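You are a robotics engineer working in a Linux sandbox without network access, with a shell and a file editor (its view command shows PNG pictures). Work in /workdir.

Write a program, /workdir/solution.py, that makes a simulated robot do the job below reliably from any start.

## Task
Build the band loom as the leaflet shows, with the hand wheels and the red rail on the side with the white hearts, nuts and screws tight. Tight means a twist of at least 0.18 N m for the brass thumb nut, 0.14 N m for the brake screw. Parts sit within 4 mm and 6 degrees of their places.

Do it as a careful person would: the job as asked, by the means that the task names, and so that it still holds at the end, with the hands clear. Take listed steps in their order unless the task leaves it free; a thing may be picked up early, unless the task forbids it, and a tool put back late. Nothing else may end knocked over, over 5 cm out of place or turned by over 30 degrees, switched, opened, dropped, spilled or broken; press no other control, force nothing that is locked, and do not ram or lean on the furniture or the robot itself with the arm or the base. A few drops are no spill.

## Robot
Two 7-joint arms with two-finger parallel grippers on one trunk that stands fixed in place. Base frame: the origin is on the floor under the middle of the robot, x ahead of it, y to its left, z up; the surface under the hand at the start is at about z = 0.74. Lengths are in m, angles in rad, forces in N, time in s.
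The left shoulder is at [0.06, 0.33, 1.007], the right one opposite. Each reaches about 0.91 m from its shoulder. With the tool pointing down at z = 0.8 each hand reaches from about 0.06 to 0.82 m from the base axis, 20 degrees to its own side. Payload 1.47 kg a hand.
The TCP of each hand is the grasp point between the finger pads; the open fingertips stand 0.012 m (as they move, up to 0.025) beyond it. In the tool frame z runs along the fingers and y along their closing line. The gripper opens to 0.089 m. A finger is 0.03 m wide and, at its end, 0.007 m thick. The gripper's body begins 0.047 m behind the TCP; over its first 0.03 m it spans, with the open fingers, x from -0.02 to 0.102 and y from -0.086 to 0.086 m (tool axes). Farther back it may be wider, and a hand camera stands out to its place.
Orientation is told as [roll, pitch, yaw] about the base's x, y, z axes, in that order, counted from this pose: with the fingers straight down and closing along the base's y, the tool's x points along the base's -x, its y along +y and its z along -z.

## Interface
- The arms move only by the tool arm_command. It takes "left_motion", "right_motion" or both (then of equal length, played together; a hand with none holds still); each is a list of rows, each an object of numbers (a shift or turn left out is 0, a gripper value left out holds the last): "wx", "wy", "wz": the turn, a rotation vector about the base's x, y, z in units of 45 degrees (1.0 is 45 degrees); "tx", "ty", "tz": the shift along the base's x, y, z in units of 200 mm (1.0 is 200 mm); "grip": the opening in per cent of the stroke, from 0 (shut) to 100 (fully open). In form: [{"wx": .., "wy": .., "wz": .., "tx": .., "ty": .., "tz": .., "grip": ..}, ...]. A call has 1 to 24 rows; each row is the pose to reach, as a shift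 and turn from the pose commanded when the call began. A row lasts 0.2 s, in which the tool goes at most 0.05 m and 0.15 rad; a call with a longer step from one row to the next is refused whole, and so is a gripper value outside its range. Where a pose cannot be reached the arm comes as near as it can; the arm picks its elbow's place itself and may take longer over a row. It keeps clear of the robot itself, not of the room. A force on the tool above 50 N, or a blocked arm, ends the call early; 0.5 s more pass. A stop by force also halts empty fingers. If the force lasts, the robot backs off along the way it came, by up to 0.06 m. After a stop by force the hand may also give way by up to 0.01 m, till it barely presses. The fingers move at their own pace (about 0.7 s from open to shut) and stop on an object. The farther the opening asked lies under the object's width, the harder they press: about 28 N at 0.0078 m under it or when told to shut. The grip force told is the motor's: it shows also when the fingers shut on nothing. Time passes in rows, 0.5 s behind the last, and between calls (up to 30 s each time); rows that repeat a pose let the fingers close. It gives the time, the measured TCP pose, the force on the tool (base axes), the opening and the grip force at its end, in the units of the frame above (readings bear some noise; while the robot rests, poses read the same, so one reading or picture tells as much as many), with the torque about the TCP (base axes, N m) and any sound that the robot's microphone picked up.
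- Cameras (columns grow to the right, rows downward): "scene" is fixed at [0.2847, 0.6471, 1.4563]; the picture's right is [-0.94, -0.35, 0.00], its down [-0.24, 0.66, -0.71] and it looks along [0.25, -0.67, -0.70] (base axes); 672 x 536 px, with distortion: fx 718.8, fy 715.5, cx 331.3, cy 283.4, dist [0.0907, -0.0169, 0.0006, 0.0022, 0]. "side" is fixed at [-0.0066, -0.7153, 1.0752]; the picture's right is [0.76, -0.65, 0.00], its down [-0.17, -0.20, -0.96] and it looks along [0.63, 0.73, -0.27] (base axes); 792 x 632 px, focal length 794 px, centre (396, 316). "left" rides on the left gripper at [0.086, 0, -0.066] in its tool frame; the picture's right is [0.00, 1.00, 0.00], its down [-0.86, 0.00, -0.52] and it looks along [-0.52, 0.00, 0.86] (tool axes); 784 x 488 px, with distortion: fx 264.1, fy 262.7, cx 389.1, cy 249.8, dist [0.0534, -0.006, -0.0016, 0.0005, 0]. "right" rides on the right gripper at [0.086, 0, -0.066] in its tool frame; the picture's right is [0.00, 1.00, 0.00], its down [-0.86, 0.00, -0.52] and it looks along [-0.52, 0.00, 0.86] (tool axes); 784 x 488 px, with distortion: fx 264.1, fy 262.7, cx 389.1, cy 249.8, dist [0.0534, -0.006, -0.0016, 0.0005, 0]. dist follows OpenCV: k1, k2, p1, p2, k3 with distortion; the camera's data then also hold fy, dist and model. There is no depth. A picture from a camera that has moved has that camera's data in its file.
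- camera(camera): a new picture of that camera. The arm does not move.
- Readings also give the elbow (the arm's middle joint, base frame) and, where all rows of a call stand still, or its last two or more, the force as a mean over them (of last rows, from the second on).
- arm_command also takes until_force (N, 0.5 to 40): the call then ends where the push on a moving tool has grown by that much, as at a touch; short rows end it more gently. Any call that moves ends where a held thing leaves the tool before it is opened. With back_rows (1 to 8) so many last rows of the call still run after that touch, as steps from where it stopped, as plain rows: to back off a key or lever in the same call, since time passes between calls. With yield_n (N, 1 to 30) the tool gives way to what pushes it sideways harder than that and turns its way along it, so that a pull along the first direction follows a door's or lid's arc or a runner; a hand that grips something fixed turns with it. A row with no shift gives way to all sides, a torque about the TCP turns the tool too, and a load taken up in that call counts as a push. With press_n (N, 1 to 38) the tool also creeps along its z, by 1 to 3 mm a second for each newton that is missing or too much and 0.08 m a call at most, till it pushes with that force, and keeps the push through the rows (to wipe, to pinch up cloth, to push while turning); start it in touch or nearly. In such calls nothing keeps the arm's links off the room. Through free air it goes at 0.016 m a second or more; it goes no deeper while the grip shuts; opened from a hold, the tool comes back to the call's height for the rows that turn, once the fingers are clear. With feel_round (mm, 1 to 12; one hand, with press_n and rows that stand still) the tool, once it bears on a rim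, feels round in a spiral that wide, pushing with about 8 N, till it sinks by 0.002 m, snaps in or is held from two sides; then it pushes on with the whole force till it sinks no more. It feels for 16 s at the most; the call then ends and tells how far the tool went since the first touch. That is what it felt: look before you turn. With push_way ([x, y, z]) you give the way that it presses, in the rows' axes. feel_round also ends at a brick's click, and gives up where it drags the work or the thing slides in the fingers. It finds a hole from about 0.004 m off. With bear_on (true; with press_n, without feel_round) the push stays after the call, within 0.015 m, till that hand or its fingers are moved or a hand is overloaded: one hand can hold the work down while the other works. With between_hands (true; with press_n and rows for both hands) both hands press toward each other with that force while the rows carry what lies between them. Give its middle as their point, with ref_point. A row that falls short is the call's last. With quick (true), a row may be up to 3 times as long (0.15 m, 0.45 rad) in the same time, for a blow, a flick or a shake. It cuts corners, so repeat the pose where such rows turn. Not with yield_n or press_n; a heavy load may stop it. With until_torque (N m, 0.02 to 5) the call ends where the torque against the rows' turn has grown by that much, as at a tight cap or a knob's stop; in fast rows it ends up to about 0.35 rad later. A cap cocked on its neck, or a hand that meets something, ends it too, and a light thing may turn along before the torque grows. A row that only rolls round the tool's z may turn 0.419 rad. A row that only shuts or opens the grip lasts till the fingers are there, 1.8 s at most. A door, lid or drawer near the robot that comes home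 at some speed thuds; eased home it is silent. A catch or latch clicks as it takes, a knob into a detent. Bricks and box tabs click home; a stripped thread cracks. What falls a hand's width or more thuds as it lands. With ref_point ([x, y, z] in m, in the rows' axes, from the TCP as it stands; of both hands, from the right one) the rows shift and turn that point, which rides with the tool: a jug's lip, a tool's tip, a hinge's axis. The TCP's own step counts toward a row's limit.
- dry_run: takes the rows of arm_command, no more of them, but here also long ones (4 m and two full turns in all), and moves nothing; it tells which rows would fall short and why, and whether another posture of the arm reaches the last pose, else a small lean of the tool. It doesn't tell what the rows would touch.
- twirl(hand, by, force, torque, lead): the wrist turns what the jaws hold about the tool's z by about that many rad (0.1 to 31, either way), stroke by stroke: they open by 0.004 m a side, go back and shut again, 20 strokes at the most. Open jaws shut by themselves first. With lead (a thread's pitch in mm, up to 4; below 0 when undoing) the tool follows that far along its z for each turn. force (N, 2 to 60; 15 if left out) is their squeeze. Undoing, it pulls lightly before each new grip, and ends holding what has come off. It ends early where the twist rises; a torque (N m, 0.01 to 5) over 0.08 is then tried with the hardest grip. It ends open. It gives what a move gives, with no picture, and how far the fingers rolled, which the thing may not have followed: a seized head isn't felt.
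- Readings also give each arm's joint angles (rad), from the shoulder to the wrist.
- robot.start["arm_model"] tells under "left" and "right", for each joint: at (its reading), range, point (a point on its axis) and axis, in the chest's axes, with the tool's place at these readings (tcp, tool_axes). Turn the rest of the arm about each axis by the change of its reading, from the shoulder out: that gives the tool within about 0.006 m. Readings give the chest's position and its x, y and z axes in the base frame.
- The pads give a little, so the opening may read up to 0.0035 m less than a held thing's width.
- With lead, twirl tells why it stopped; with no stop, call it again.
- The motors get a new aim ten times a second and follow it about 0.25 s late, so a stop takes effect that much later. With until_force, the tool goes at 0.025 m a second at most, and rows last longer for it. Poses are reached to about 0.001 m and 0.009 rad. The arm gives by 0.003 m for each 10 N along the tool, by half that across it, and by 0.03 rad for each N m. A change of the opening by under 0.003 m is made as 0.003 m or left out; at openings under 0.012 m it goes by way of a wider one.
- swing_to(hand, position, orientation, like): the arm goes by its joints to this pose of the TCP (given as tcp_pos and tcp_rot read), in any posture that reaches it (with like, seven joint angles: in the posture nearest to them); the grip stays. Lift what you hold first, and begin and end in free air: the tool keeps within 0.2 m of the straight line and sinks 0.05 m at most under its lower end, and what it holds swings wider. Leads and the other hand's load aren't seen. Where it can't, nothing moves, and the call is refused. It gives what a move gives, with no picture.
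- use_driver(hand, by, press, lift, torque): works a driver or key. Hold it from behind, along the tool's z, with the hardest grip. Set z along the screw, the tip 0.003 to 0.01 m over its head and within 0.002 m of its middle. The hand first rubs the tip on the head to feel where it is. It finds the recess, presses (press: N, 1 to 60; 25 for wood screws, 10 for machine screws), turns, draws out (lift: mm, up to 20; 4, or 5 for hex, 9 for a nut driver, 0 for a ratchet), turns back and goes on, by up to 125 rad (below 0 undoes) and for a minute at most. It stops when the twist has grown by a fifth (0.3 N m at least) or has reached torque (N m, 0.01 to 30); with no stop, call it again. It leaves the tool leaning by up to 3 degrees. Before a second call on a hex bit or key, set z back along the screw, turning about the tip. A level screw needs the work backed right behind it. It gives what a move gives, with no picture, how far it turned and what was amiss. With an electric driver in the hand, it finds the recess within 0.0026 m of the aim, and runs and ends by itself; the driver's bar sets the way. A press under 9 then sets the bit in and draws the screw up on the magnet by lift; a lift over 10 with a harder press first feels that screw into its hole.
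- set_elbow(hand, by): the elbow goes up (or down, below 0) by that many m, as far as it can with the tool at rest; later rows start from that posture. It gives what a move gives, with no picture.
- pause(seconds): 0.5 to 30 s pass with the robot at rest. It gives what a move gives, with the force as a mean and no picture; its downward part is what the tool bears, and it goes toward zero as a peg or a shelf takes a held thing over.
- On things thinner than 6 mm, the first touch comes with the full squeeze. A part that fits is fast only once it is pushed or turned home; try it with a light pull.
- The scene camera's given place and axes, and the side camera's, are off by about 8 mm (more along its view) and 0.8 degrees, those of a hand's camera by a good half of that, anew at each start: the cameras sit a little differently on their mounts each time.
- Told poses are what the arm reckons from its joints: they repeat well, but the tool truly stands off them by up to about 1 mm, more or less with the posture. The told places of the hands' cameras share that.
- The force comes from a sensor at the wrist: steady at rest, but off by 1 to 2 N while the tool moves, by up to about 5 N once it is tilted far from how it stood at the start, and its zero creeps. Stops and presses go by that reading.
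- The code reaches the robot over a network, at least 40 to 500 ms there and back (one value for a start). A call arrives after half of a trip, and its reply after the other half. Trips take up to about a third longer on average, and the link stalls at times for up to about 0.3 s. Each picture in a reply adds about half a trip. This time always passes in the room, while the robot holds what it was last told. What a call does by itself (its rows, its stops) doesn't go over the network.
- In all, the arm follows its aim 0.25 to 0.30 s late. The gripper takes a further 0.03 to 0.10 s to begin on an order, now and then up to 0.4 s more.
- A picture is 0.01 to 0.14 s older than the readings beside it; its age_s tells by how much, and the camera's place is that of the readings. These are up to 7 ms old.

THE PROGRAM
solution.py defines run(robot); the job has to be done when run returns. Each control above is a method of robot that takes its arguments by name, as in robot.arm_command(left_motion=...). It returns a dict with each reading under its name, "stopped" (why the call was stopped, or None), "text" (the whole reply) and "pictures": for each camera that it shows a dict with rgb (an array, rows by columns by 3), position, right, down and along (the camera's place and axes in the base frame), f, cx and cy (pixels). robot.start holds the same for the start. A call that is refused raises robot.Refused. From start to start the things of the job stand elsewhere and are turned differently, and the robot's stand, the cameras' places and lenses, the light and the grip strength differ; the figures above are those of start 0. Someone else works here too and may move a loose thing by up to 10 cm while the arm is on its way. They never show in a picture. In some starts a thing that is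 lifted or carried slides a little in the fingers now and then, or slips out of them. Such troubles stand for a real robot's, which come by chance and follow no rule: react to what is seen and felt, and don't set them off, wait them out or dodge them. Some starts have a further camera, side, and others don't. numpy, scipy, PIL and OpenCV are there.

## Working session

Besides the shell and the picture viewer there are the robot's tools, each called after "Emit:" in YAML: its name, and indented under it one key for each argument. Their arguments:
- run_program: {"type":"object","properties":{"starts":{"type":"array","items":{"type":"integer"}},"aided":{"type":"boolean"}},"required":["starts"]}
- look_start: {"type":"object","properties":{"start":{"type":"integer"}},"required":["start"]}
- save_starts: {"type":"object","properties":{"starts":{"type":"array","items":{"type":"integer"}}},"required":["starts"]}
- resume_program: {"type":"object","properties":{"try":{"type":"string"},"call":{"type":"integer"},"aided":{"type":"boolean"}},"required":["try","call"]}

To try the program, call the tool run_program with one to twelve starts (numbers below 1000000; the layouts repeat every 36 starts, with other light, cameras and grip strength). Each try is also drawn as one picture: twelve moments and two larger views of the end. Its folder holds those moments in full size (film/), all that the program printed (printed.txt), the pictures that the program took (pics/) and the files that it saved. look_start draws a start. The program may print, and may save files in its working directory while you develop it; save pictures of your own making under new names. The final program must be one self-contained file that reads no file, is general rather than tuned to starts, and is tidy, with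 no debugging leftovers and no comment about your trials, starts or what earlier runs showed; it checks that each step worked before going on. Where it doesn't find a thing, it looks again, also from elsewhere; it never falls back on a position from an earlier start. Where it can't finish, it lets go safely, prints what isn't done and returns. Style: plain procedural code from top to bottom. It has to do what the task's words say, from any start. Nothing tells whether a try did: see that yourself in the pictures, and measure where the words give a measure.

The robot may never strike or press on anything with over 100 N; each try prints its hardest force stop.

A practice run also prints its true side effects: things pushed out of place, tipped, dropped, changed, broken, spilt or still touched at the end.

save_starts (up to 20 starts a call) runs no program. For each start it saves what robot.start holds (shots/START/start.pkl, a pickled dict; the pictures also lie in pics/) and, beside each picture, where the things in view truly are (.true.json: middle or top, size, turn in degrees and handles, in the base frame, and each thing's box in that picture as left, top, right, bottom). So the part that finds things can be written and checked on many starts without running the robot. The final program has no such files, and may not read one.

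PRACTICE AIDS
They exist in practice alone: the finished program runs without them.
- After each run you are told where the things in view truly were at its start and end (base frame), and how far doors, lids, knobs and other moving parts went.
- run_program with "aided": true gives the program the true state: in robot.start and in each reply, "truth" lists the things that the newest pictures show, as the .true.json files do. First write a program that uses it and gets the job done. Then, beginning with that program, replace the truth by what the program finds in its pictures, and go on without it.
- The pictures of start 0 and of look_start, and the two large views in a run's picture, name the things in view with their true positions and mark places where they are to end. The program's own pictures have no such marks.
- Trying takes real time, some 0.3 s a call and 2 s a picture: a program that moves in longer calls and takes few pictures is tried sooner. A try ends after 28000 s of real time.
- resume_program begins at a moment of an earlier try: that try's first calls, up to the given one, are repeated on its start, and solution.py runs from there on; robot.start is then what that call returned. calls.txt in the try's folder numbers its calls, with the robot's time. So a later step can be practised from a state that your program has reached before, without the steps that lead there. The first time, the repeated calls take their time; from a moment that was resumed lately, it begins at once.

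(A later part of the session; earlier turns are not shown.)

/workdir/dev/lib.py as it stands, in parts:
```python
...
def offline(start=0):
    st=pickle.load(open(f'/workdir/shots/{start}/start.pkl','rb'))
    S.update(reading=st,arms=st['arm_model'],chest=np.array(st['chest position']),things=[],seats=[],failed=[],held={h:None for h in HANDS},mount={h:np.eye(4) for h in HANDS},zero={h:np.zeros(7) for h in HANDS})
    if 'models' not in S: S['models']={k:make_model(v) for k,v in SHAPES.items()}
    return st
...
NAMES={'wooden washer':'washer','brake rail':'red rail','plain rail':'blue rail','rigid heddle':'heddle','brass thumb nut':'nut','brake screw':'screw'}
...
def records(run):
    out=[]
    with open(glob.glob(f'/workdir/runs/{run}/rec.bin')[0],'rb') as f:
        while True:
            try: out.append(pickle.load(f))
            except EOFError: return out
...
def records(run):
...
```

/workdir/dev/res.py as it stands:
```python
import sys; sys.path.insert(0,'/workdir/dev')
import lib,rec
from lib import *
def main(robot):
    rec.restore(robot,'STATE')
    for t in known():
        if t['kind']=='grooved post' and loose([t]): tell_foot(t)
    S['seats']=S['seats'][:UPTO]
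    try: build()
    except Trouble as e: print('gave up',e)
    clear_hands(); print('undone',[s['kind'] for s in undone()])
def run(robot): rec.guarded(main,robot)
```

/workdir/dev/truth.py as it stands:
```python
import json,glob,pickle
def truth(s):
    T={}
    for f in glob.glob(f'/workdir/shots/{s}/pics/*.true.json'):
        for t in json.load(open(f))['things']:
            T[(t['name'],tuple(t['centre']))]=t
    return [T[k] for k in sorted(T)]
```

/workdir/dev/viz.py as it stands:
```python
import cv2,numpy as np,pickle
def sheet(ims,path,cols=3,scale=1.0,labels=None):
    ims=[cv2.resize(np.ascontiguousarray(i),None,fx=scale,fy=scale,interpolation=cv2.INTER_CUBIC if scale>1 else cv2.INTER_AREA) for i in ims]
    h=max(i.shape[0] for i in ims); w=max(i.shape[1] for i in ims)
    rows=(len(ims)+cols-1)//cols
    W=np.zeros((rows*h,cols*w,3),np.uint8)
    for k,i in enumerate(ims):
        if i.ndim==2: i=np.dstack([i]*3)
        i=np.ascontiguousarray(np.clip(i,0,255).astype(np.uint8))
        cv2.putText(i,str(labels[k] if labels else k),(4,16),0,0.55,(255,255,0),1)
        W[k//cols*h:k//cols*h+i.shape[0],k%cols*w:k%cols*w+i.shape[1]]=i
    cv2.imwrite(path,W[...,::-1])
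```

```bash
cd /workdir; cat src/d_see.py; cat dev/tr.sh dev/fl.sh dev/res.sh; bash dev/tr.sh runs/020_start177 2>&1 | cut -c1-220 | head -60
```

```text
# ---------------------------------------------------------------- pictures

def make_view(picture, hand, tool, levers, gap):
    """A picture freed of its distortion, with its edges and the part of it that the fingers leave free."""
    f, cx, cy = picture["f"], picture["cx"], picture["cy"]
    height, width = picture["rgb"].shape[:2]
    lens, ideal = (np.array([[f, 0, cx], [0, fy, cy], [0, 0, 1]]) for fy in (picture.get("fy", f), f))
    u, v = cv2.initUndistortRectifyMap(lens, np.array(picture.get("dist", np.zeros(5)), float), None, ideal,
                                       (width, height), cv2.CV_32FC1)
    rgb = cv2.GaussianBlur(cv2.remap(picture["rgb"].astype(np.float32), u, v, cv2.INTER_CUBIC), (0, 0), 0.6)
    axes = Rotation.from_matrix(np.array([picture["right"], picture["down"], picture["along"]]).T).as_matrix()
    view = dict(hand=hand, told=tool, levers=levers, on_tool=inverse(tool) @ pose(picture["position"], axes), gap=gap, f=f,
                centre=np.array([cx, cy]), rgb=np.clip(rgb + 0.5, 0, 255).astype(np.uint8),
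                framed=(u > 3) & (u < width - 4) & (v > 3) & (v < height - 4))
    place_view(view)
    fingers = np.zeros((height, width), np.uint8)
    for box in finger_model(gap)["boxes"]:
        corners = project(view, apply(view["tool"], list(itertools.product(*box.T))))[0]
        cv2.fillConvexPoly(fingers, cv2.convexHull(corners.astype(np.int32)), 1)
    view["free"] = view["framed"] & (cv2.dilate(fingers, np.ones((9, 9))) == 0)
    dx, dy = (cv2.Sobel(rgb, cv2.CV_32F, *order) for order in ((1, 0), (0, 1)))
    heading = np.arctan2((2 * dx * dy).sum(2), (dx * dx - dy * dy).sum(2)) / 2 + np.pi / 2
    edges = cv2.Canny(dx.astype(np.int16), dy.astype(np.int16), 22, 40, L2gradient=True) > 0
    view["edges"] = np.where(edges & view["free"], (heading * 16 / np.pi).astype(int) % 16, -9).astype(np.int8)
    return view


def take_view(hand):
    picture = command("camera", camera=hand)["pictures"][hand]
    return make_view(picture, hand, *joint_state(hand), finger_gap(hand))


def place_view(view):
    """Sets where the tool and its camera truly stood, by the calibration."""
    view["tool"] = nudged(view["told"], view["levers"] @ S["zero"][view["hand"]])
    view["camera"] = view["tool"] @ view["on_tool"] @ S["mount"][view["hand"]]


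def project(view, points):
    """Pixels of points, and the points in the camera's frame."""
    local = apply(inverse(view["camera"]), points)
    return local[..., :2] / np.maximum(local[..., 2:], 1e-3) * view["f"] + view["centre"], local


def at_pixels(image, uv):
    """The picture's values at pixels; those outside it read as its border."""
    height, width = image.shape[:2]
    return image[np.clip(uv[..., 1] + 0.5, 0, height - 1).astype(int), np.clip(uv[..., 0] + 0.5, 0, width - 1).astype(int)]


def has_colour(rgb, colour):
    """Which pixels of a picture have the colour."""
    hue, saturation, brightness = cv2.split(cv2.cvtColor(rgb * np.float32(1 / 255), cv2.COLOR_RGB2HSV))
    return np.any([((hue - h0) % 360 <= h1 - h0) & (saturation >= s0) & (saturation <= s1) & (brightness >= b0)
                   & (brightness <= b1) for h0, h1, s0, s1, b0, b1 in COLOURS[colour]], 0)


def edge_distances(view, coloured):
    """For 8 headings, each pixel's distance in quarter pixels to an edge that runs that way beside the colour."""
    edges = np.where(cv2.dilate(coloured, np.ones((5, 5))) > 0, view["edges"], -9)
    away = (((edges < 0) | ((edges - 2 * k + 1) & 15 > 3)).astype(np.uint8) for k in range(8))
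    return np.array([cv2.convertScaleAbs(np.minimum(cv2.distanceTransform(a, cv2.DIST_L2, 3), 63), alpha=4) for a in away])


def outline_match(model, poses, view, slack, edges=None):
    """For many poses: the share of the outline that is in the picture, and the share that lies near edges."""
    T = (inverse(view["camera"]) @ poses).astype(np.float32)
    if edges is None:
        way = -unit(np.einsum("nij,ni->nj", T[:, :3, :3], T[:, :3, 3]))
        row = np.minimum(np.arccos(np.clip(way[:, 2], -1, 1)) * 12 / np.pi, 11).astype(int)
        column = (np.arctan2(way[:, 1], way[:, 0]) * 12 / np.pi + 12).astype(int) % 24
        edges = outline_table(model)[row * 24 + column]
    turned = edges.reshape(*edges.shape[:-2], -1, 3).astype(np.float32) @ np.swapaxes(T[:, :3, :3], 1, 2)
    points, tangents = turned[:, 0::2] + T[:, None, :3, 3], turned[:, 1::2]
    depth = np.maximum(points[..., 2], 1e-3)
    x, y = points[..., 0] / depth, points[..., 1] / depth
    heading = np.arctan2(tangents[..., 1] - y * tangents[..., 2], tangents[..., 0] - x * tangents[..., 2])
    height, width = view["free"].shape
    u = np.clip(x * view["f"] + np.float32(view["centre"][0] + 0.5), 0, width - 1).astype(np.int32)
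    v = np.clip(y * view["f"] + np.float32(view["centre"][1] + 0.5), 0, height - 1).astype(np.int32)
    shown = view["free"][v, u]
    away = view["distances"][(heading * (8 / np.pi) + 8).astype(np.int32) % 8, v, u]
    near = 1 - away / np.minimum(6 + 4 * slack * view["f"] / depth, 250)
    return shown.mean(1), (shown * np.maximum(near, 0)).mean(1)


def unhidden(view, points, others):
    """Which points none of the other things hides."""
    eye, seen = view["camera"][:3, 3], np.ones(len(points), bool)
    sight = unit(points - eye)
    for other in others:
        model, back = S["models"][other["kind"]], inverse(other["pose"])
        close = np.flatnonzero(length(np.cross(sight, other["pose"][:3, 3] - eye)) < model["radius"])
        if len(close) and other["kind"] != "mat":
            seen[close] &= ~blocked(model, apply(back, points[close]), apply(back, eye), -0.4 * MM)
    return seen


def shown_edges(model, T, view, others):
    """The model's edge points that a view shows, in the model's frame."""
    eye = view["camera"][:3, 3]
    edges = visible_edges(model, apply(inverse(T), eye))
    points, back = apply(T, edges[:, :3]), inverse(view["tool"])
    keep = at_pixels(view["framed"], project(view, points)[0])
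    keep &= ~blocked(finger_model(view["gap"]), apply(back, points), apply(back, eye), 1 * MM)
    return edges[keep][unhidden(view, points[keep], others)]


def edge_misses(edges, T, view, radius):
    """How far across, in pixels, the nearest picture edge is from each model edge point, and how that changes."""
    points = apply(T, edges[:, :3])
    uv, local = project(view, points)
    along = unit(project(view, points + 0.2 * MM * edges[:, 3:] @ T[:3, :3].T)[0] - uv)
    across = along[:, ::-1] * [-1, 1]
    offsets = np.arange(-np.ceil(radius) - 1, np.ceil(radius) + 1.1, 0.5)
    grid = (uv[:, None, None] + across[:, None, None] * offsets[:, None]
            + along[:, None, None] * np.array([-1, 1])[:, None, None]).astype(np.float32).reshape(len(uv), -1, 2)
    strips = cv2.remap(view["rgb"], grid, None, cv2.INTER_CUBIC).astype(np.float32).reshape(len(uv), 2, -1, 3)
    profile = strips.mean(1)
    slope = length(profile[:, 2:] - profile[:, :-2])
    before, peak, after = slope[:, :-2], slope[:, 1:-1], slope[:, 2:]
    straight = length(strips[:, 0, 2:-2] - strips[:, 1, 2:-2]) < peak + 3
    offsets = offsets[2:-2] + 0.25 * (before - after) / np.minimum(before - 2 * peak + after, -1e-6)
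    merit = np.where((peak >= before) & (peak > after) & (peak > 4) & straight & (np.abs(offsets) < radius),
                     peak / (peak + 8) * np.exp(-(offsets / radius) ** 2), 0)
    best = np.arange(len(uv)), merit.argmax(1)
    pull = np.c_[across, -(across * local[:, :2]).sum(1) / local[:, 2]] * view["f"] / local[:, 2:]
    miss = np.where(merit[best] > 0, offsets[best], 0)
    weight = np.where(merit[best] > 0, peak[best] / (peak[best] + 8) / (1 + (3 * miss / radius) ** 2), 0)
    outward = pull @ view["camera"][:3, :3].T
    return dict(miss=miss, weight=weight, by_thing=np.c_[outward, np.cross(points - T[:3, 3], outward)],
                by_camera=-np.c_[pull, np.cross(local, pull)])


def fit_pose(kind, T, views, others=(), radii=(4, 3, 2, 1.5, 1.5), spread=(0.02, 0.02, 0.02, 0.5, 0.5, 0.5), axes=np.eye(3)):
    """Moves a model onto the edges in the views; spread tells how far it may shift and turn along the axes."""
    model, start = S["models"][kind], T
    both = np.kron(np.eye(2), axes)
    prior = both @ np.diag(1 / np.square(spread)) @ both.T
    for k, radius in enumerate(radii):
        if k % 2 == 0:
            shown = [(view, shown_edges(model, T, view, others)) for view in views]
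        H, g = prior.copy(), prior @ step_between(T, start)
        for view, edges in shown:
            if len(edges) > 5:
                e = edge_misses(edges, T, view, radius)
                H += e["by_thing"].T * e["weight"] @ e["by_thing"]
                g += e["by_thing"].T * e["weight"] @ e["miss"]
        T = nudged(T, np.linalg.solve(H, g))
    return T


def colour_share(model, T, view, others):
    """How well the thing's colour shows where it should, from 0 to 1."""
    shares = [1]
    for patch, colour in model["patches"]:
        points = apply(T, patch)
        uv = project(view, points)[0]
        coloured = has_colour(at_pixels(view["rgb"], uv)[None], colour)[0]
        coloured = coloured[unhidden(view, points, others) & at_pixels(view["free"], uv)]
        shares.append((coloured.sum() + 1) / (0.7 * len(coloured) + 1))
    return min(shares)


def agreement(kind, T, views, others=(), radius=2.5, cap=np.inf):
    """How well the views bear out a thing at a pose, from 0 to 1, and how many whole views of it they hold.

    It counts no more than cap times what its edges along any one axis score, for stripes can mimic the long ones.
    """
    model, found, shown = S["models"][kind], np.zeros(3), np.zeros(3)
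    for view in views:
        edges = shown_edges(model, T, view, others)
        if len(edges) > 5:
            e = edge_misses(edges, T, view, radius)
            shares = edges[:, 3:] ** 2 / len(visible_edges(model, apply(inverse(T), view["camera"][:3, 3])))
            on_edges = (e["weight"] > 0) * np.exp(-(e["miss"] / (0.48 * radius)) ** 2)
            found, shown = found + on_edges @ shares * colour_share(model, T, view, others), shown + shares.sum(0)
    score = found.sum() / max(shown.sum(), 1e-9)
    return min(score, cap * np.min((found + 0.05 * score + 1e-9) / (shown + 0.05))), shown.sum()
#!/bin/bash
grep "TROUBLE\|found again\|Traceback\|REFUSED" /workdir/runs/$1/log.txt | cut -c7-150
#!/bin/bash
grep -v "^\[.*\] #\|have\|checkpoint\|^\[.*\]      \[" /workdir/runs/$1/log.txt | cut -c7-170
#!/bin/bash
# res.sh run call upto
sed "s#STATE#/workdir/runs/$1/state$2.pkl#; s#UPTO#$3#" /workdir/dev/res.py > /workdir/solution.py
grep: /workdir/runs/runs/020_start177/log.txt: No such file or directory
```

```bash
cd /workdir; bash dev/tr.sh 020_start177 | head -50; grep -n "PLAN\|checkpoint" runs/020_start177/log.txt | cut -c1-120 | head -70
```

```text
 454] TROUBLE the notched post needs a second look
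 491] found again notched post [579.7, -58.4, 788.3] yaw 127.5 tilt 90.0 0.83 False loose
 720] TROUBLE the notched post needs a second look
 759] found again notched post [569.2, -140.4, 779.2] yaw -90.1 tilt 119.5 0.76 False loose
 991] TROUBLE the notched post did not go in
1271] TROUBLE the notched post does not show where it was
1281] found again notched post [355.4, 169.4, 763.2] yaw 52.1 tilt 90.0 0.53 False loose
1351] TROUBLE the notched post does not show where it was
1363] found again notched post [430.8, 252.4, 761.7] yaw 80.7 tilt 90.0 0.56 False loose
1478] TROUBLE the notched post has slid too far in the fingers
2420] TROUBLE the screw needs a second look
2434] found again screw [338.7, -177.7, 760.8] yaw 135.2 tilt 90.0 0.68 False loose
2663] TROUBLE the screw needs a second look
2677] found again screw [339.7, -183.6, 757.4] yaw -41.3 tilt 61.2 0.59 True loose
2936] TROUBLE the screw does not show where it was
2975] found again screw [438.5, 138.9, 833.4] yaw 163.7 tilt 0.5 0.62 True loose
2994] TROUBLE the screw could not be lifted
2999] TROUBLE the screw slipped out of the fingers
3021] TROUBLE the nut does not show where it was
3032] TROUBLE the washer does not show where it was
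3078] found again heddle [608.4, -25.1, 816.9] yaw 76.5 tilt 0.0 0.64 False seated
3197] found again washer [387.1, -402.7, 752.7] yaw 70.2 tilt 90.0 0.35 False loose
3279] found again washer [544.3, 13.4, 782.2] yaw -7.5 tilt 80.7 0.52 False loose
3319] found again nut [542.8, -8.3, 850.0] yaw 80.8 tilt 5.2 0.59 False loose
3357] found again nut [675.7, -40.8, 850.9] yaw 77.1 tilt 0.0 0.57 False loose
3367] found again screw [515.6, -115.4, 831.7] yaw 171.7 tilt 0.7 0.71 False seated
3410] found again screw [569.7, 97.8, 832.5] yaw 163.2 tilt 0.8 0.54 False loose
3410] TROUBLE no way to grip the washer was found
3526] TROUBLE the washer was not found
3682] TROUBLE the washer was not found
3805] TROUBLE the washer was not found
3979] found again washer [673.6, -41.1, 842.7] yaw 74.3 tilt 180.0 0.6 False loose
3988] TROUBLE the washer does not show where it was
4001] TROUBLE the screw does not show where it was
4021] found again heddle [608.3, -25.0, 816.8] yaw 76.5 tilt 0.0 0.66 True seated
4172] TROUBLE the washer was not found
4222] found again washer [542.9, -8.5, 838.6] yaw 72.6 tilt 180.0 0.49 False seated
4246] found again screw [516.2, -114.1, 833.3] yaw 174.9 tilt 5.0 0.66 True seated
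4262] TROUBLE the washer was not gripped as planned
4286] found again washer [674.9, -40.9, 840.5] yaw 68.8 tilt 0.0 0.51 True seated
4302] TROUBLE the nut slipped out of the fingers
4314] TROUBLE the washer does not show where it was
4493] TROUBLE the washer was not found
4687] TROUBLE the washer was not found
4866] found again washer [759.3, 51.0, 751.2] yaw 27.7 tilt 90.0 0.36 False loose
4876] found again nut [699.2, -47.9, 851.8] yaw 70.5 tilt 0.0 0.62 False seated
4876] TROUBLE no way to grip the washer was found
5088] TROUBLE the washer was not found
5152] found again washer [609.0, -35.9, 783.6] yaw 83.9 tilt 78.2 0.51 False loose
5152] TROUBLE no way to grip the washer was found
104:[ 671  272] === checkpoint 103 notched post 345MB cpu 125
129:[ 672  272] PLAN notched post left 1.5 final
295:[1012  491] === checkpoint 217 notched post 345MB cpu 131
296:[1013  491] PLAN notched post left 1.8 final
525:[1589  759] === checkpoint 381 notched post 345MB cpu 141
526:[1590  759] PLAN notched post left 1.9 final
767:[2137 1019] === checkpoint 544 notched post 345MB cpu 149
768:[2138 1019] PLAN notched post right 1.6 final
913:[2449 1169] === checkpoint 642 notched post 345MB cpu 153
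914:[2450 1169] PLAN notched post left 1.5 final
955:[2547 1218] === checkpoint 671 notched post 345MB cpu 155
956:[2553 1218] PLAN notched post right 5.1 stop
975:[2600 1254] === checkpoint 686 notched post 345MB cpu 161
976:[2604 1254] PLAN notched post left 3.3 final
991:[2631 1281] === checkpoint 697 notched post 345MB cpu 166
992:[2635 1281] PLAN notched post left 4.2 final
1017:[2687 1318] === checkpoint 714 notched post 345MB cpu 172
1018:[2691 1318] PLAN notched post left 4.9 stop
1037:[2728 1348] === checkpoint 728 notched post 345MB cpu 177
1038:[2729 1348] PLAN notched post left 3.3 final
1050:[2744 1363] === checkpoint 736 notched post 345MB cpu 179
1051:[2744 1363] PLAN notched post left 3.3 final
1194:[3016 1512] === checkpoint 831 notched post 345MB cpu 185
1195:[3020 1512] PLAN notched post left 3.4 final
1264:[3164 1588] === checkpoint 879 grooved post 345MB cpu 191
1265:[3164 1588] PLAN grooved post left 1.7 final
1297:[3270 1646] === checkpoint 903 grooved post 345MB cpu 192
1298:[3277 1646] PLAN grooved post left 6.3 stop
1315:[3309 1674] === checkpoint 916 grooved post 345MB cpu 200
1316:[3311 1674] PLAN grooved post right 4.8 stop
1336:[3352 1708] === checkpoint 932 grooved post 345MB cpu 203
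1337:[3352 1708] PLAN grooved post right 1.6 final
1376:[3460 1764] === checkpoint 960 warp beam 345MB cpu 204
1377:[3461 1764] PLAN warp beam right 1.5 final
1399:[3497 1790] === checkpoint 975 cloth beam 345MB cpu 206
1400:[3497 1790] PLAN cloth beam right 1.7 final
1423:[3531 1816] === checkpoint 990 red rail 345MB cpu 207
1424:[3531 1816] PLAN red rail right 3.2 final
1454:[3594 1851] === checkpoint 1010 blue rail 345MB cpu 208
1455:[3595 1851] PLAN blue rail left 2.1 final
1496:[3709 1904] === checkpoint 1040 washer 345MB cpu 210
1497:[3711 1904] PLAN washer left 1.7 final
1520:[3763 1935] === checkpoint 1056 washer 345MB cpu 212
1521:[3763 1935] PLAN washer right 2.3 final
1546:[3825 1974] === checkpoint 1074 nut 345MB cpu 214
1547:[3826 1974] PLAN nut left 1.5 final
1586:[3920 2020] === checkpoint 1101 nut 345MB cpu 216
1605:[4319 2178] === checkpoint 1111 nut 345MB cpu 217
1606:[4320 2178] PLAN nut right 1.5 final
1637:[4383 2219] === checkpoint 1133 nut 345MB cpu 219
1657:[4748 2384] === checkpoint 1144 screw 345MB cpu 219
1658:[4754 2384] PLAN screw right 5.0 stop
1688:[4814 2434] === checkpoint 1168 screw 345MB cpu 228
1689:[4822 2434] PLAN screw right 4.0 final
1715:[4876 2476] === checkpoint 1185 screw 345MB cpu 237
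1736:[5152 2635] === checkpoint 1195 screw 345MB cpu 238
1737:[5157 2635] PLAN screw right 5.5 stop
1764:[5198 2677] === checkpoint 1216 screw 345MB cpu 245
1765:[5199 2677] PLAN screw left 2.5 final
1791:[5240 2710] === checkpoint 1233 screw 345MB cpu 247
1812:[5535 2876] === checkpoint 1243 heddle 345MB cpu 247
1813:[5535 2876] PLAN heddle right 1.7 final
1882:[5657 2975] === checkpoint 1292 screw 345MB cpu 258
1883:[5658 2975] PLAN screw right 1.6 final
2107:[6080 3410] === checkpoint 1490 washer 345MB cpu 304
2368:[6642 3979] === checkpoint 1745 washer 345MB cpu 412
2369:[6643 3979] PLAN washer right 2.7 final
2521:[6884 4246] === checkpoint 1876 washer 345MB cpu 447
2522:[6884 4246] PLAN washer right 2.6 final
2551:[6922 4286] === checkpoint 1896 nut 345MB cpu 449
```

```bash
cd /workdir; sed -n 100,300p runs/020_start177/log.txt | grep -v "^\[.*\] #" | cut -c7-170 | head -90
```

```text
 272] === checkpoint 103 notched post 345MB cpu 125
 272]   have base [511.5, 28.8, 772.0] yaw -0.2 tilt 0.0 0.41
 272]   have leaflet [766.6, -13.1, 751.0] yaw 0.3 tilt 29.1 0.62
 272]   have mat [491.1, 29.5, 748.0] yaw -0.1 tilt 0.0 0
 272]   have warp beam [520.9, -195.8, 769.7] yaw -0.2 tilt 90.0 0.7
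 272]   have cloth beam [520.8, -265.9, 770.2] yaw -0.1 tilt 90.0 0.63
 272]   have heddle [560.2, -355.8, 796.0] yaw 89.7 tilt 0.0 0.7
 272]   have cradle [520.9, -195.8, 766.0] yaw -0.1 tilt 0.0 0
 272]   have cradle [520.6, -265.9, 766.0] yaw -0.2 tilt 0.0 0
 272]   have heddle stand [560.2, -356.1, 757.0] yaw 89.8 tilt 0.0 0
 272]   have screw block [410.4, -355.6, 759.5] yaw -0.1 tilt 0.0 0.79
 272]   have red rail [386.1, 87.4, 756.4] yaw 87.3 tilt 0.0 0.67
 272]   have blue rail [642.8, 28.7, 758.5] yaw 89.9 tilt 0.0 0.61
 272]   have notched post [708.8, 147.0, 772.8] yaw 104.3 tilt 0.0 0.56
 272]   have notched post [582.0, 299.8, 780.4] yaw 88.7 tilt 0.0 0.45
 272]   have notched post [658.5, 263.9, 775.7] yaw 29.4 tilt 0.0 0.63
 272]   have notched post [582.5, 245.9, 782.4] yaw 166.2 tilt 0.0 0.6
 272]   have grooved post [713.3, 352.3, 756.2] yaw -85.4 tilt 90.0 0.64
 272]   have grooved post [495.7, 407.3, 780.9] yaw 53.2 tilt 0.0 0.46
 272]   have washer [510.2, 304.3, 751.7] yaw 0.6 tilt 0.0 0.56
 272]   have washer [305.6, 136.4, 749.9] yaw -10.6 tilt 42.2 0.46
 272]   have nut [350.1, 272.0, 753.9] yaw 4.7 tilt 0.0 0.63
 272]   have nut [356.6, 387.5, 753.9] yaw 3.5 tilt 0.0 0.6
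 272]   have screw [346.6, -319.4, 760.8] yaw 11.0 tilt 90.0 0.69
 272]   have screw [578.4, -320.0, 761.1] yaw -168.7 tilt 90.0 0.6
 272] PLAN notched post left 1.5 final
 308] pick notched post 0.62 [-2.1 -0.3  0.   0.3 -0.4  3.5] [656.4, 263.6, 775.7] yaw 29.6 tilt 0.0
 320] in hand 0.44 [ 1.8 -0.5 -0.  -0.1] 0.30 [  0.2  -0.   -2.6 -10.4] 
 320] loom [0.91 0.88] [-1.4 -0.1 -1.9]
 328] left 9.4 aim, at [ 0.   0.  -0.1 -0. ] push [ 0.1 -0.6]
 331] left 9.4 aim, at [ 0.6  0.   1.  -0.5] push [ 0.6 -0.2]
 334] left 9.4 aim, at [-0.8 -0.  -0.8  0.3] push [-0.1 -0.4]
 337] left 9.6 aim, at [0.4 0.4 0.7 0.5] push [ 0.1 -0.5]
 340] left 9.4 aim, at [-0.2 -0.6  0.7 -0.8] push [0.2 0.1]
 343] left 9.1 aim, at [-0.6 -0.6 -0.5 -0.9] push [-0.1 -0.2]
 346] left 9.4 aim, at [-0.2  0.8 -0.2  0.9] push [ 0.5 -0. ]
 349] left 9.3 aim, at [-1.4 -0.2 -0.8 -0. ] push [-0.2 -0.2]
 352] left 9.4 aim, at [ 1.4  0.4  1.5 -1. ] push [ 0.4 -0.5]
 355] left 9.2 aim, at [ 0.2 -0.4  0.6 -1. ] push [ 0.5 -0.4]
 358] left 9.2 aim, at [1.4 0.4 1.6 0.4] push [ 0.3 -0.7]
 361] left 9.3 aim, at [-1.6  0.4 -1.9 -0.2] push [ 0.1 -0.2]
 364] left 9.3 aim, at [-1.2  1.  -1.1  1.4] push [0.  0.2]
 367] left 9.3 aim, at [0.6 1.2 0.5 1.2] push [ 0.2 -0.1]
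 370] left 9.1 aim, at [ 0.2 -0.2  0.5 -0.5] push [ 0.8 -0.7]
 373] left 9.2 aim, at [-1.2 -0.8 -1.2 -1.7] push [ 0.5 -0.5]
 376] left 9.2 aim, at [-1.6  0.6 -2.3  0.6] push [ 0.1 -0.3]
 379] left 9.3 aim, at [-1.2 -0.8 -1.2 -1.5] push [ 0.1 -0.3]
 382] left 9.2 aim, at [ 2.  -0.2  1.8 -0.3] push [-0.  -0.3]
 385] left 9.1 aim, at [ 0.2  0.2  0.4 -0.1] push [ 0.1 -0.7]
 388] left 9.0 aim, at [-0.  -1.6  0.8 -1.8] push [ 0.1 -0.1]
 390] left 9.0 aim, at [1.4 1.2 1.8 1.1] push [-0.1 -0.3]
 394] left 9.1 aim, at [-1.2 -0.6 -1.3 -0.8] push [ 0.4 -0.5]
 396] left 9.3 aim, at [-1.2  0.6 -0.9  0.5] push [ 0.2 -0.2]
 399] left 8.9 aim, at [-0.2  1.6 -0.2  1.3] push [ 0.1 -0.2]
 402] left 9.1 aim, at [-0.2 -1.4 -0.2 -1.9] push [ 0.5 -0.6]
 405] left 9.1 aim, at [ 2.6  0.2  2.8 -0.5] push [ 0.1 -0.4]
 408] left 9.2 aim, at [1.  1.6 0.8 1.5] push [-0.1  0. ]
 411] left 9.1 aim, at [-0.2 -0.6  0.1 -0.9] push [ 0.1 -0.1]
 414] left 9.1 aim, at [-1.6  0.8 -0.7  0.2] push [ 0.1 -0.3]
 417] left 8.9 aim, at [-2.4 -0.8 -2.2 -0.3] push [ 0.5 -0.6]
 420] left 9.0 aim, at [1.  0.4 1.4 0.4] push [ 0.5 -0.6]
 423] left 9.0 aim, at [-0.2  2.4  0.3  2.8] push [ 0.3 -0.1]
 425] in hand 0.36 [-1.7  0.8 -0.  -0. ] 0.43 [-0.3  0.6 -2.8 -5.6] SLID
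 425] loom [0.89 0.86] [-0.1  0.1  0.4]
 434] left 6.0 aim, at [ 0.   0.  -0.3 -0.3] push [-0.  -0.3]
 436] left 5.9 aim, at [ 0.4  0.2  1.1 -0.2] push [ 0.2 -0.1]
 440] left 6.1 aim, at [-0.   0.4  0.6 -0.2] push [-0.2  0. ]
 442] left 6.0 aim, at [-0.4  0.4 -0.4  0.7] push [-0.1 -0.2]
 445] left 5.9 aim, at [-1.   0.  -0.9  0.1] push [-0.  -0.2]
 448] left 6.0 aim, at [0.6 0.6 0.3 0.6] push [ 0.2 -0.7]
 451] left 5.9 aim, at [-0.  -0.8  0.3 -1.4] push [0. 0.]
 454] loom [0.9  0.87] [ 0.1 -0.1 -0.3]
 454] placed 0.48 [  0.4   0.9  -0.   -0.    0.3 -26.8]
 454] TROUBLE the notched post needs a second look
 467] loom [0.51 0.48] [0.2 1.1 1.4]
 467] loom [0.51 0.48] [-0.  -0.1 -1.6]
 491] found again notched post [579.7, -58.4, 788.3] yaw 127.5 tilt 90.0 0.83 False loose
 491] === checkpoint 217 notched post 345MB cpu 131
 491] PLAN notched post left 1.8 final
 502] pick notched post 0.75 [-1.8 -0.4  0.   0.2 -0.2 -4.3] [707.0, 146.6, 772.8] yaw 104.1 tilt 0.0
```

```bash
cd /workdir; cat dev/lib.py | head -120; ls runs/020_start177 | head; ls runs/020_start177/pics | wc -l
```

```text
"""dev: load the src modules into one namespace"""
import glob,sys,pickle,time,numpy as np,cv2
sys.path.insert(0,'/workdir/dev')
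for _f in sorted(glob.glob('/workdir/src/*.py')):
    exec(compile(open(_f).read(),_f,'exec'),globals())
from viz import sheet
np.set_printoptions(precision=4,suppress=True,linewidth=170)
def offline(start=0):
    st=pickle.load(open(f'/workdir/shots/{start}/start.pkl','rb'))
    S.update(reading=st,arms=st['arm_model'],chest=np.array(st['chest position']),things=[],seats=[],failed=[],held={h:None for h in HANDS},mount={h:np.eye(4) for h in HANDS},zero={h:np.zeros(7) for h in HANDS})
    if 'models' not in S: S['models']={k:make_model(v) for k,v in SHAPES.items()}
    return st
def old_views(path,he=None):
    out=[]
    for p in pickle.load(open(path,'rb')):
        h=p['cam']
        if h not in HANDS: continue
        S['reading']=p['reading']
        if he is not None:
            e=np.load(he); S['mount'][h]=pose(e[3:],Rotation.from_rotvec(e[:3]).as_matrix().T)
        out.append(make_view(p,h,tool_pose(h),finger_gap(h)))
    return out
def overlay(view,things,sc=1,crop=None,others=(),size=None,pad=15):
    im=np.clip(view['rgb'],0,255).astype(np.uint8); lo=np.zeros(2,int)
    H,W=im.shape[:2]
    if crop is not None:
        m=S['models'][crop['kind']]; uv=project(view,apply(crop['pose'],m['edges'][:,:3]))[0]
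        lo=np.clip(uv.min(0)-pad,0,[W-10,H-10]).astype(int); hi=np.clip(uv.max(0)+pad,lo+10,[W,H]).astype(int)
        im=im[lo[1]:hi[1],lo[0]:hi[0]]
        if size: sc=size/max(im.shape[:2])
    im=np.ascontiguousarray(cv2.resize(im,None,fx=sc,fy=sc,interpolation=cv2.INTER_CUBIC))
    for t in things:
        if t['pose'] is None: continue
        e=shown_edges(S['models'][t['kind']],t['pose'],view,[o for o in others if o is not t and o['pose'] is not None])
        if not len(e): continue
        for q in (project(view,apply(t['pose'],e[:,:3]))[0]-lo+0.5)*sc-0.5:
            cv2.circle(im,(int(round(q[0])),int(round(q[1]))),1 if sc>1.1 else 0,(255,0,255),-1)
    return im
def desc(T):
    return f"{(T[:3,3]*1000).round(1).tolist()} yaw {np.degrees(np.arctan2(T[1,0],T[0,0])):.1f} tilt {np.degrees(np.arccos(np.clip(T[2,2],-1,1))):.1f}"
def load(run):
    d=pickle.load(open(glob.glob(f'/workdir/runs/{run}*/rec.pkl')[0],'rb')); S['mount']=d['mount']; S['zero']=d['zero']; S['things']=d['things']; return d
def rview(r):
    p=dict(r['picture']); p['rgb']=cv2.imdecode(p['rgb'],1); return make_view(p,r['hand'],r['tool'],r['levers'],r['gap'])
from truth import truth
NAMES={'wooden washer':'washer','brake rail':'red rail','plain rail':'blue rail','rigid heddle':'heddle','brass thumb nut':'nut','brake screw':'screw'}
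def true_list(s): return [dict(t,kind=NAMES.get(t['name'],t['name'])) for t in truth(s%36)]
SURV=['007_start0','007_start5']+[f'008_start{s}' for s in (2,3,6,8,9,12,16,19,21,30)]
def load(run):
    d=pickle.load(open(f'/workdir/runs/{run}/rec.pkl','rb')); S['mount']=d['mount']; S['zero']=d['zero']; S['things']=d['things']; return d
def records(run):
    out=[]
    with open(glob.glob(f'/workdir/runs/{run}/rec.bin')[0],'rb') as f:
        while True:
            try: out.append(pickle.load(f))
            except EOFError: return out
def at(r):
    S['mount']=r['mount']; S['zero']=r['zero']; S['things']=r['things']; return rview(r)
def runs(prefix): 
    import os
    return sorted(os.path.basename(p) for p in glob.glob('/workdir/runs/'+prefix+'*'))
_records=records
def records(run):
    R=_records(run)
    if run.startswith('012'):
        c=pickle.load(open('/workdir/dev/cal012.pkl','rb'))[run]
        for r in R:
            r['mount'],r['zero']=c['mount'],c['zero']
            for t in r['things']:
                if t['kind']=='base' and t['pose'] is not None: t['pose']=levelled(t['pose'],BASE_Z)
    return R
def surveyed(R): return next(i for i,r in enumerate(R) if sum(t['kind']=='screw' and t['pose'] is not None for t in r['things'])==2)
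calls.txt
film
film.png
log.txt
pics
printed.txt
rec.bin
solution.py
state1010.pkl
state103.pkl
1468
```

```bash
cd /workdir; cat dev/w8.py; cat dev/rec.py; sed -n 1,104p runs/020_start177/log.txt | grep -v "^\[.*\] #" | cut -c7-170 | head -40
```

```text
"""zoomed crops: w8.py run pic,x,y,z ... half"""
import sys; sys.path.insert(0,'/workdir/dev')
from lib import *
offline()
R=records(sys.argv[1]); h=int(sys.argv[2]); ims=[]
for a in sys.argv[3:]:
    i,*c=map(float,a.split(',')); i=int(i); c=np.array(c)/1000
    v=at(R[i]); uv=np.clip(project(v,c)[0].astype(int),0,[783,487])
    im=cv2.copyMakeBorder(v['rgb'],h,h,h,h,0)[uv[1]:uv[1]+2*h,uv[0]:uv[0]+2*h]
    ims.append(cv2.resize(im,(520,520),interpolation=cv2.INTER_CUBIC))
sheet(ims,'pics/a.png',cols=3,scale=1,labels=sys.argv[3:])
"""dev: logging and recording around the src modules"""
import lib,pickle,time,traceback,numpy as np,cv2,resource
from lib import S,desc
T0=time.time(); NP=[0]; TRUTH=[None]
def log(*a):
    with open('log.txt','a') as f: print(f"[{time.time()-T0:4.0f} {S['reading']['time'] if 'reading' in S else 0:4.0f}]",*a,file=f)
lib.log=log
lib.say=lambda *a:None
_cmd=lib.command; NC=[0]
def command(control,**k):
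    try: r=_cmd(control,**k)
    except Exception as e: log('REFUSED',control,str(e)[:300]); raise
    NC[0]+=1
    if control=='camera':
        h=k['camera']; p=dict(r['pictures'][h]); p['rgb']=cv2.imencode('.png',p['rgb'])[1]; TRUTH[0]=r.get('truth')
        with open('rec.bin','ab') as f: pickle.dump(dict(picture=p,hand=h,tool=lib.joint_state(h)[0],levers=lib.joint_state(h)[1],gap=lib.finger_gap(h),truth=r.get('truth'),call=NC[0],mount=dict(S['mount']),zero=dict(S['zero']),things=[dict(kind=t['kind'],pose=t['pose']) for t in S['things']],held=S['held'][h] and dict(kind=S['held'][h]['kind'],in_hand=S['held'][h]['in_hand'],width=S['held'][h]['width'])),f)
        log(f'#{NC[0]} picture {NP[0]}',h); NP[0]+=1
    else:
        h=k.get('hand') or ('left' if 'left_motion' in k else 'right')
        o={a:b for a,b in k.items() if a not in('hand','left_motion','right_motion','position','orientation','like','push_way')}
        log(f"#{NC[0]} {control[:5]} {h[0]} n={len(k.get(h+'_motion',[]))} {o or ''} p={np.round(np.array(r[h+'_tcp_pos'])*1000,1).tolist()} r={np.round(np.degrees(r[h+'_tcp_rot'])).astype(int).tolist()} F={r[h+'_contact_force']} gap={r[h+'_finger_gap']*1000:.1f} q357={np.round(r[h+'_joint angles'],1)[[2,4,6]].tolist()} {(r['stopped'] or '').replace('the force on the tool changed by as much as was asked; the commanded pose now lies on the row','touch').split(chr(39)+'s line')[0]}")
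        extra=[l for l in r['text'].split('\n') if l and not l.startswith(('left_','right_','chest','time','left joints','right joints','stopped','truth'))]
        if extra: log('    ',extra)
    return r
lib.command=command
lib.desc=desc
def checkpoint(tag=''):
    pickle.dump({k:v for k,v in S.items() if k not in('robot','models')},open(f'state{NC[0]}.pkl','wb')); log(f'=== checkpoint {NC[0]} {tag} {resource.getrusage(0).ru_maxrss>>10}MB cpu {time.process_time():.0f}')
    if NC[0] and not S.get('listed'):
        S['listed']=1
        for t in S['things']: log('  have',t['kind'],desc(t['pose']),round(t.get('merit',0),2))
lib.checkpoint=checkpoint
def restore(robot,path):
    S.update(pickle.load(open(path,'rb'))); S['robot']=robot; S['reading']=robot.start
    S['models']={k:lib.make_model(v) for k,v in lib.SHAPES.items()}; NC[0]=int(path.split('state')[-1][:-4])
def show_truth(kinds=None):
    for t in (TRUTH[0] or []):
        k=lib.NAMES.get(t['name'],t['name'])
        if kinds is None or k in kinds: log('   truth',k,t['centre'],t.get('yaw'),t.get('tilt'))
def guarded(f,*a):
    try: f(*a)
    except Exception: print(traceback.format_exc()[-900:]); log(traceback.format_exc())
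    log('END')
 272] === checkpoint 103 notched post 345MB cpu 125
```

```bash
cd /workdir; grep -n "picture" runs/020_start177/log.txt | sed -n 30,60p | cut -c1-60 | tr '\n' ';'; cat > dev/t1.py <<'E'
import sys; sys.path.insert(0,'/workdir/dev')
from lib import *
offline()
R=records(sys.argv[1])
for i in map(int,sys.argv[3:]):
    print(i,R[i]['call'],R[i]['hand'])
    for t in R[i]['truth'] or []:
        k=NAMES.get(t['name'],t['name'])
        if k in sys.argv[2].split(','): print('   ',k,t['centre'],t.get('yaw'),t.get('tilt'))
E
python3 dev/t1.py 020_start177 "notched post" 0 38 39 40 41 42
```

```text
68:[ 411  185] #68 picture 29 left;70:[ 426  189] #70 picture 30 left;72:[ 430  193] #72 picture 31 left;75:[ 437  201] #75 picture 32 left;77:[ 447  204] #77 picture 33 left;79:[ 451  208] #79 picture 34 left;81:[ 456  211] #81 picture 35 left;85:[ 504  226] #85 picture 36 right;87:[ 508  230] #87 picture 37 right;90:[ 514  236] #90 picture 38 right;92:[ 519  238] #92 picture 39 right;94:[ 524  243] #94 picture 40 right;96:[ 528  248] #96 picture 41 right;99:[ 594  266] #99 picture 42 left;101:[ 598  270] #101 picture 43 left;103:[ 601  272] #103 picture 44 left;132:[ 696  308] #106 picture 45 left;140:[ 714  320] #113 picture 46 left;245:[ 918  425] #183 picture 47 left;272:[ 972  454] #201 picture 48 left;277:[ 975  456] #203 picture 49 left;279:[ 980  460] #205 picture 50 left;282:[ 986  467] #208 picture 51 left;288:[ 999  480] #212 picture 52 right;290:[1004  484] #214 picture 53 right;293:[1011  491] #217 picture 54 right;299:[1023  502] #220 picture 55 left;307:[1039  512] #227 picture 56 left;334:[1117  540] #245 picture 57 left;502:[1548  720] #365 picture 58 left;507:[1551  723] #367 picture 59 left;0 6 left
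    notched post [0.581, 0.248, 0.782] 166.0 0
    notched post [0.583, 0.3, 0.782] 88.0 0
    notched post [0.708, 0.148, 0.774] -76.0 0
    notched post [0.658, 0.265, 0.782] 29.0 0
38 90 right
    notched post [0.581, 0.248, 0.782] 166.0 0
    notched post [0.583, 0.3, 0.782] 88.0 0
    notched post [0.708, 0.148, 0.774] -76.0 0
    notched post [0.658, 0.265, 0.782] 29.0 0
39 92 right
    notched post [0.581, 0.248, 0.782] 166.0 0
    notched post [0.583, 0.3, 0.782] 88.0 0
    notched post [0.708, 0.148, 0.774] -76.0 0
    notched post [0.658, 0.265, 0.782] 29.0 0
40 94 right
    notched post [0.581, 0.248, 0.782] 166.0 0
    notched post [0.583, 0.3, 0.782] 88.0 0
    notched post [0.708, 0.148, 0.774] -76.0 0
    notched post [0.658, 0.265, 0.782] 29.0 0
41 96 right
    notched post [0.581, 0.248, 0.782] 166.0 0
    notched post [0.583, 0.3, 0.782] 88.0 0
    notched post [0.708, 0.148, 0.774] -76.0 0
    notched post [0.658, 0.265, 0.782] 29.0 0
42 99 left
    notched post [0.581, 0.248, 0.782] 166.0 0
    notched post [0.583, 0.3, 0.782] 88.0 0
    notched post [0.708, 0.148, 0.774] -76.0 0
    notched post [0.658, 0.265, 0.782] 29.0 0
```

```bash
cd /workdir; sed -n 296,960p runs/020_start177/log.txt | grep -v "^\[.*\] #" | cut -c7-170 | awk '/left/{n++; if(n%6!=1) next} {print}' | head -70
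```

```text
 491] PLAN notched post left 1.8 final
 502] pick notched post 0.75 [-1.8 -0.4  0.   0.2 -0.2 -4.3] [707.0, 146.6, 772.8] yaw 104.1 tilt 0.0
 512] in hand 0.35 [-1.5  1.6  0.   0.2] 0.25 [  -1.     1.5   -6.  -134.9] 
 512] loom [0.82 0.79] [-0.5 -1.4 -3.2]
 534] left 9.9 aim, at [-3.2 -1.  -3.4 -1.2] push [-3.8 -0.8]
 540] in hand 0.29 [-0.2 -0.8 -0.  -0. ] 0.29 [  0.2  -0.4 -11.7  27.9] 
 540] loom [0.76 0.73] [ 0.1  0.4 -0. ]
 558] left 13.6 aim, at [0.6 0.6 0.6 0.4] push [0.  0.4]
 576] left 13.7 aim, at [1.4 0.2 1.8 0. ] push [-0.3 -0.1]
 598] left 9.5 aim, at [1.8 1.4 2.6 0.9] push [ 0.3 -0. ]
 616] left 9.9 aim, at [0.8 1.8 0.4 1. ] push [ 0.8 -0.2]
 642] left 8.7 aim, at [1.8 1.2 1.7 1. ] push [-0.2  0.1]
 668] left 8.8 aim, at [-0.2 -0.2 -0.1 -0.4] push [0.1 0.3]
 695] left 8.6 aim, at [ 1.  -0.8  0.7 -1.2] push [0.4 0.1]
 720] loom [0.85 0.82] [ 0.5 -0.2  0.7]
 720] placed 0.49 [-1.5  1.6  0.  -0.1  0.1 54.7]
 720] TROUBLE the notched post needs a second look
 734] loom [0.52 0.5 ] [-0.2  1.5 -0.4]
 734] loom [0.52 0.49] [0.1 0.4 0.7]
 759] found again notched post [569.2, -140.4, 779.2] yaw -90.1 tilt 119.5 0.76 False loose
 759] === checkpoint 381 notched post 345MB cpu 141
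 759] PLAN notched post left 1.9 final
 771] pick notched post 0.83 [-0.7  3.3 -0.  -0.3  0.4 -2.4] [581.9, 249.2, 782.4] yaw 166.1 tilt 0.0
 782] in hand 0.38 [0.2 1.7 0.  0. ] 0.27 [ 0.8  1.7 -4.  31.4] 
 782] loom [0.93 0.9 ] [2.1 0.1 0.4]
 803] left 17.8 aim, at [-1.4 -1.  -1.7 -1.2] push [-1.4 -2.4]
 821] left 17.7 aim, at [-3.2 -2.4 -2.2 -1.6] push [-1.9 -3. ]
 839] left 17.7 aim, at [-3.2 -2.4 -2.4 -1.8] push [-1.6 -3.1]
 857] left 17.7 aim, at [-3.2 -2.4 -2.5 -2.6] push [-1.3 -3. ]
 875] left 17.9 aim, at [-3.2 -2.4 -3.1 -1.9] push [-1.4 -2.5]
 886] in hand 0.31 [-0.2 -0.1  0.   0.1] 0.29 [ 0.  -0.  -2.3 94.3] 
 886] loom [0.9  0.87] [0.1 0.1 0.2]
 899] left 17.8 aim, at [0.8 0.  1.8 0.6] push [-0.2 -0.1]
 917] left 17.9 aim, at [-1.4  0.  -1.1  0.3] push [-0.2 -0.5]
 935] left 17.8 aim, at [ 0.  -0.4  0.3  0.4] push [ 0.1 -0.4]
 954] left 17.9 aim, at [-0.6 -0.4 -0.5 -0.5] push [0.1 0.3]
 972] left 18.0 aim, at [-0.8  1.6  0.1  1.6] push [-0.1 -0.1]
 990] left 17.9 aim, at [-1.2 -1.6 -1.  -1.2] push [-0.4 -0.1]
 991] TROUBLE the notched post did not go in
1004] loom [0.48 0.48] [-0.3 -0.1 -0.1]
1004] loom [0.46 0.42] [-0.4 -0.7  1.4]
1004] in hand 0.28 [-0.4 -0.9  0.  -0.1] 0.09 [  -0.2   -0.8   -7.  -103.4] 
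1010] in hand 0.28 [-0.2  0.5 -0.  -0.1] 0.17 [-0.5  0.6 -2.7 -9.1] 
1019] placed 0.83 [ 1.8 -1.2 -0.   0.3  0.2  6.9]
1019] === checkpoint 544 notched post 345MB cpu 149
1019] PLAN notched post right 1.6 final
1030] pick notched post 0.78 [  0.7   1.7  -0.   -0.5   0.1 -18.8] [343.7, 195.1, 782.0] yaw -135.7 tilt 0.0
1040] in hand 0.31 [1.9 0.5 0.  0. ] 0.20 [  0.2   0.1 -10.   -8.3] 
1040] loom [0.89 0.86] [-0.  -1.9 -3.1]
1061] left 12.0 aim, at [ 3.2 -0.4  3.3 -0.2] push [4.2 0.3]
1078] left 11.7 aim, at [3.2 2.4 3.5 3. ] push [ 4.4 -0.1]
1096] left 11.2 aim, at [3.2 0.4 2.8 0.6] push [ 4.4 -0. ]
1113] left 10.9 aim, at [3.2 0.2 3.4 0.9] push [ 4. -0.]
1131] left 10.7 aim, at [3.2 0.2 2.9 1.1] push [ 4.5 -0. ]
1143] in hand 0.22 [ 0.   0.5 -0.  -0. ] 0.22 [  0.    0.4  -3.  -10.2] 
1143] loom [0.88 0.85] [0.1 0.3 0. ]
1156] left 8.7 aim, at [ 0.8 -0.2  1.1  0.3] push [-0.2  0.1]
1169] loom [0.87 0.84] [-0.4  0.3 -0.6]
1169] placed 0.73 [-0.1  0.5  0.  -0.1 -0.3 -0.9]
1169] === checkpoint 642 notched post 345MB cpu 153
1179] pick notched post 0.84 [  1.5  -0.8   0.    0.7  -0.  -10.9] [583.6, 299.0, 780.4] yaw 88.1 tilt 0.0
1189] in hand 0.52 [1.3 1.8 0.  0.8] 0.37 [-1.000e-01  2.000e+00  4.000e-01  1.054e+02] 
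1189] loom [0.86 0.83] [1.4 0.1 1.9]
1200] left 14.1 aim, at [-0.6  0.2 -0.4  0.1] push [-0.2 -0.2]
1218] loom [0.88 0.85] [-0.   0.1 -1.8]
1218] placed 0.82 [ 0.  -0.4 -0.   0.2  0.1  4.9]
1218] === checkpoint 671 notched post 345MB cpu 155
1218] PLAN notched post right 5.1 stop
1232] pick notched post 0.85 [ 0.2 -0.7 -0.6 -9.3  0.4 -1.5] [569.4, -141.1, 778.6] yaw -90.1 tilt 118.9
```

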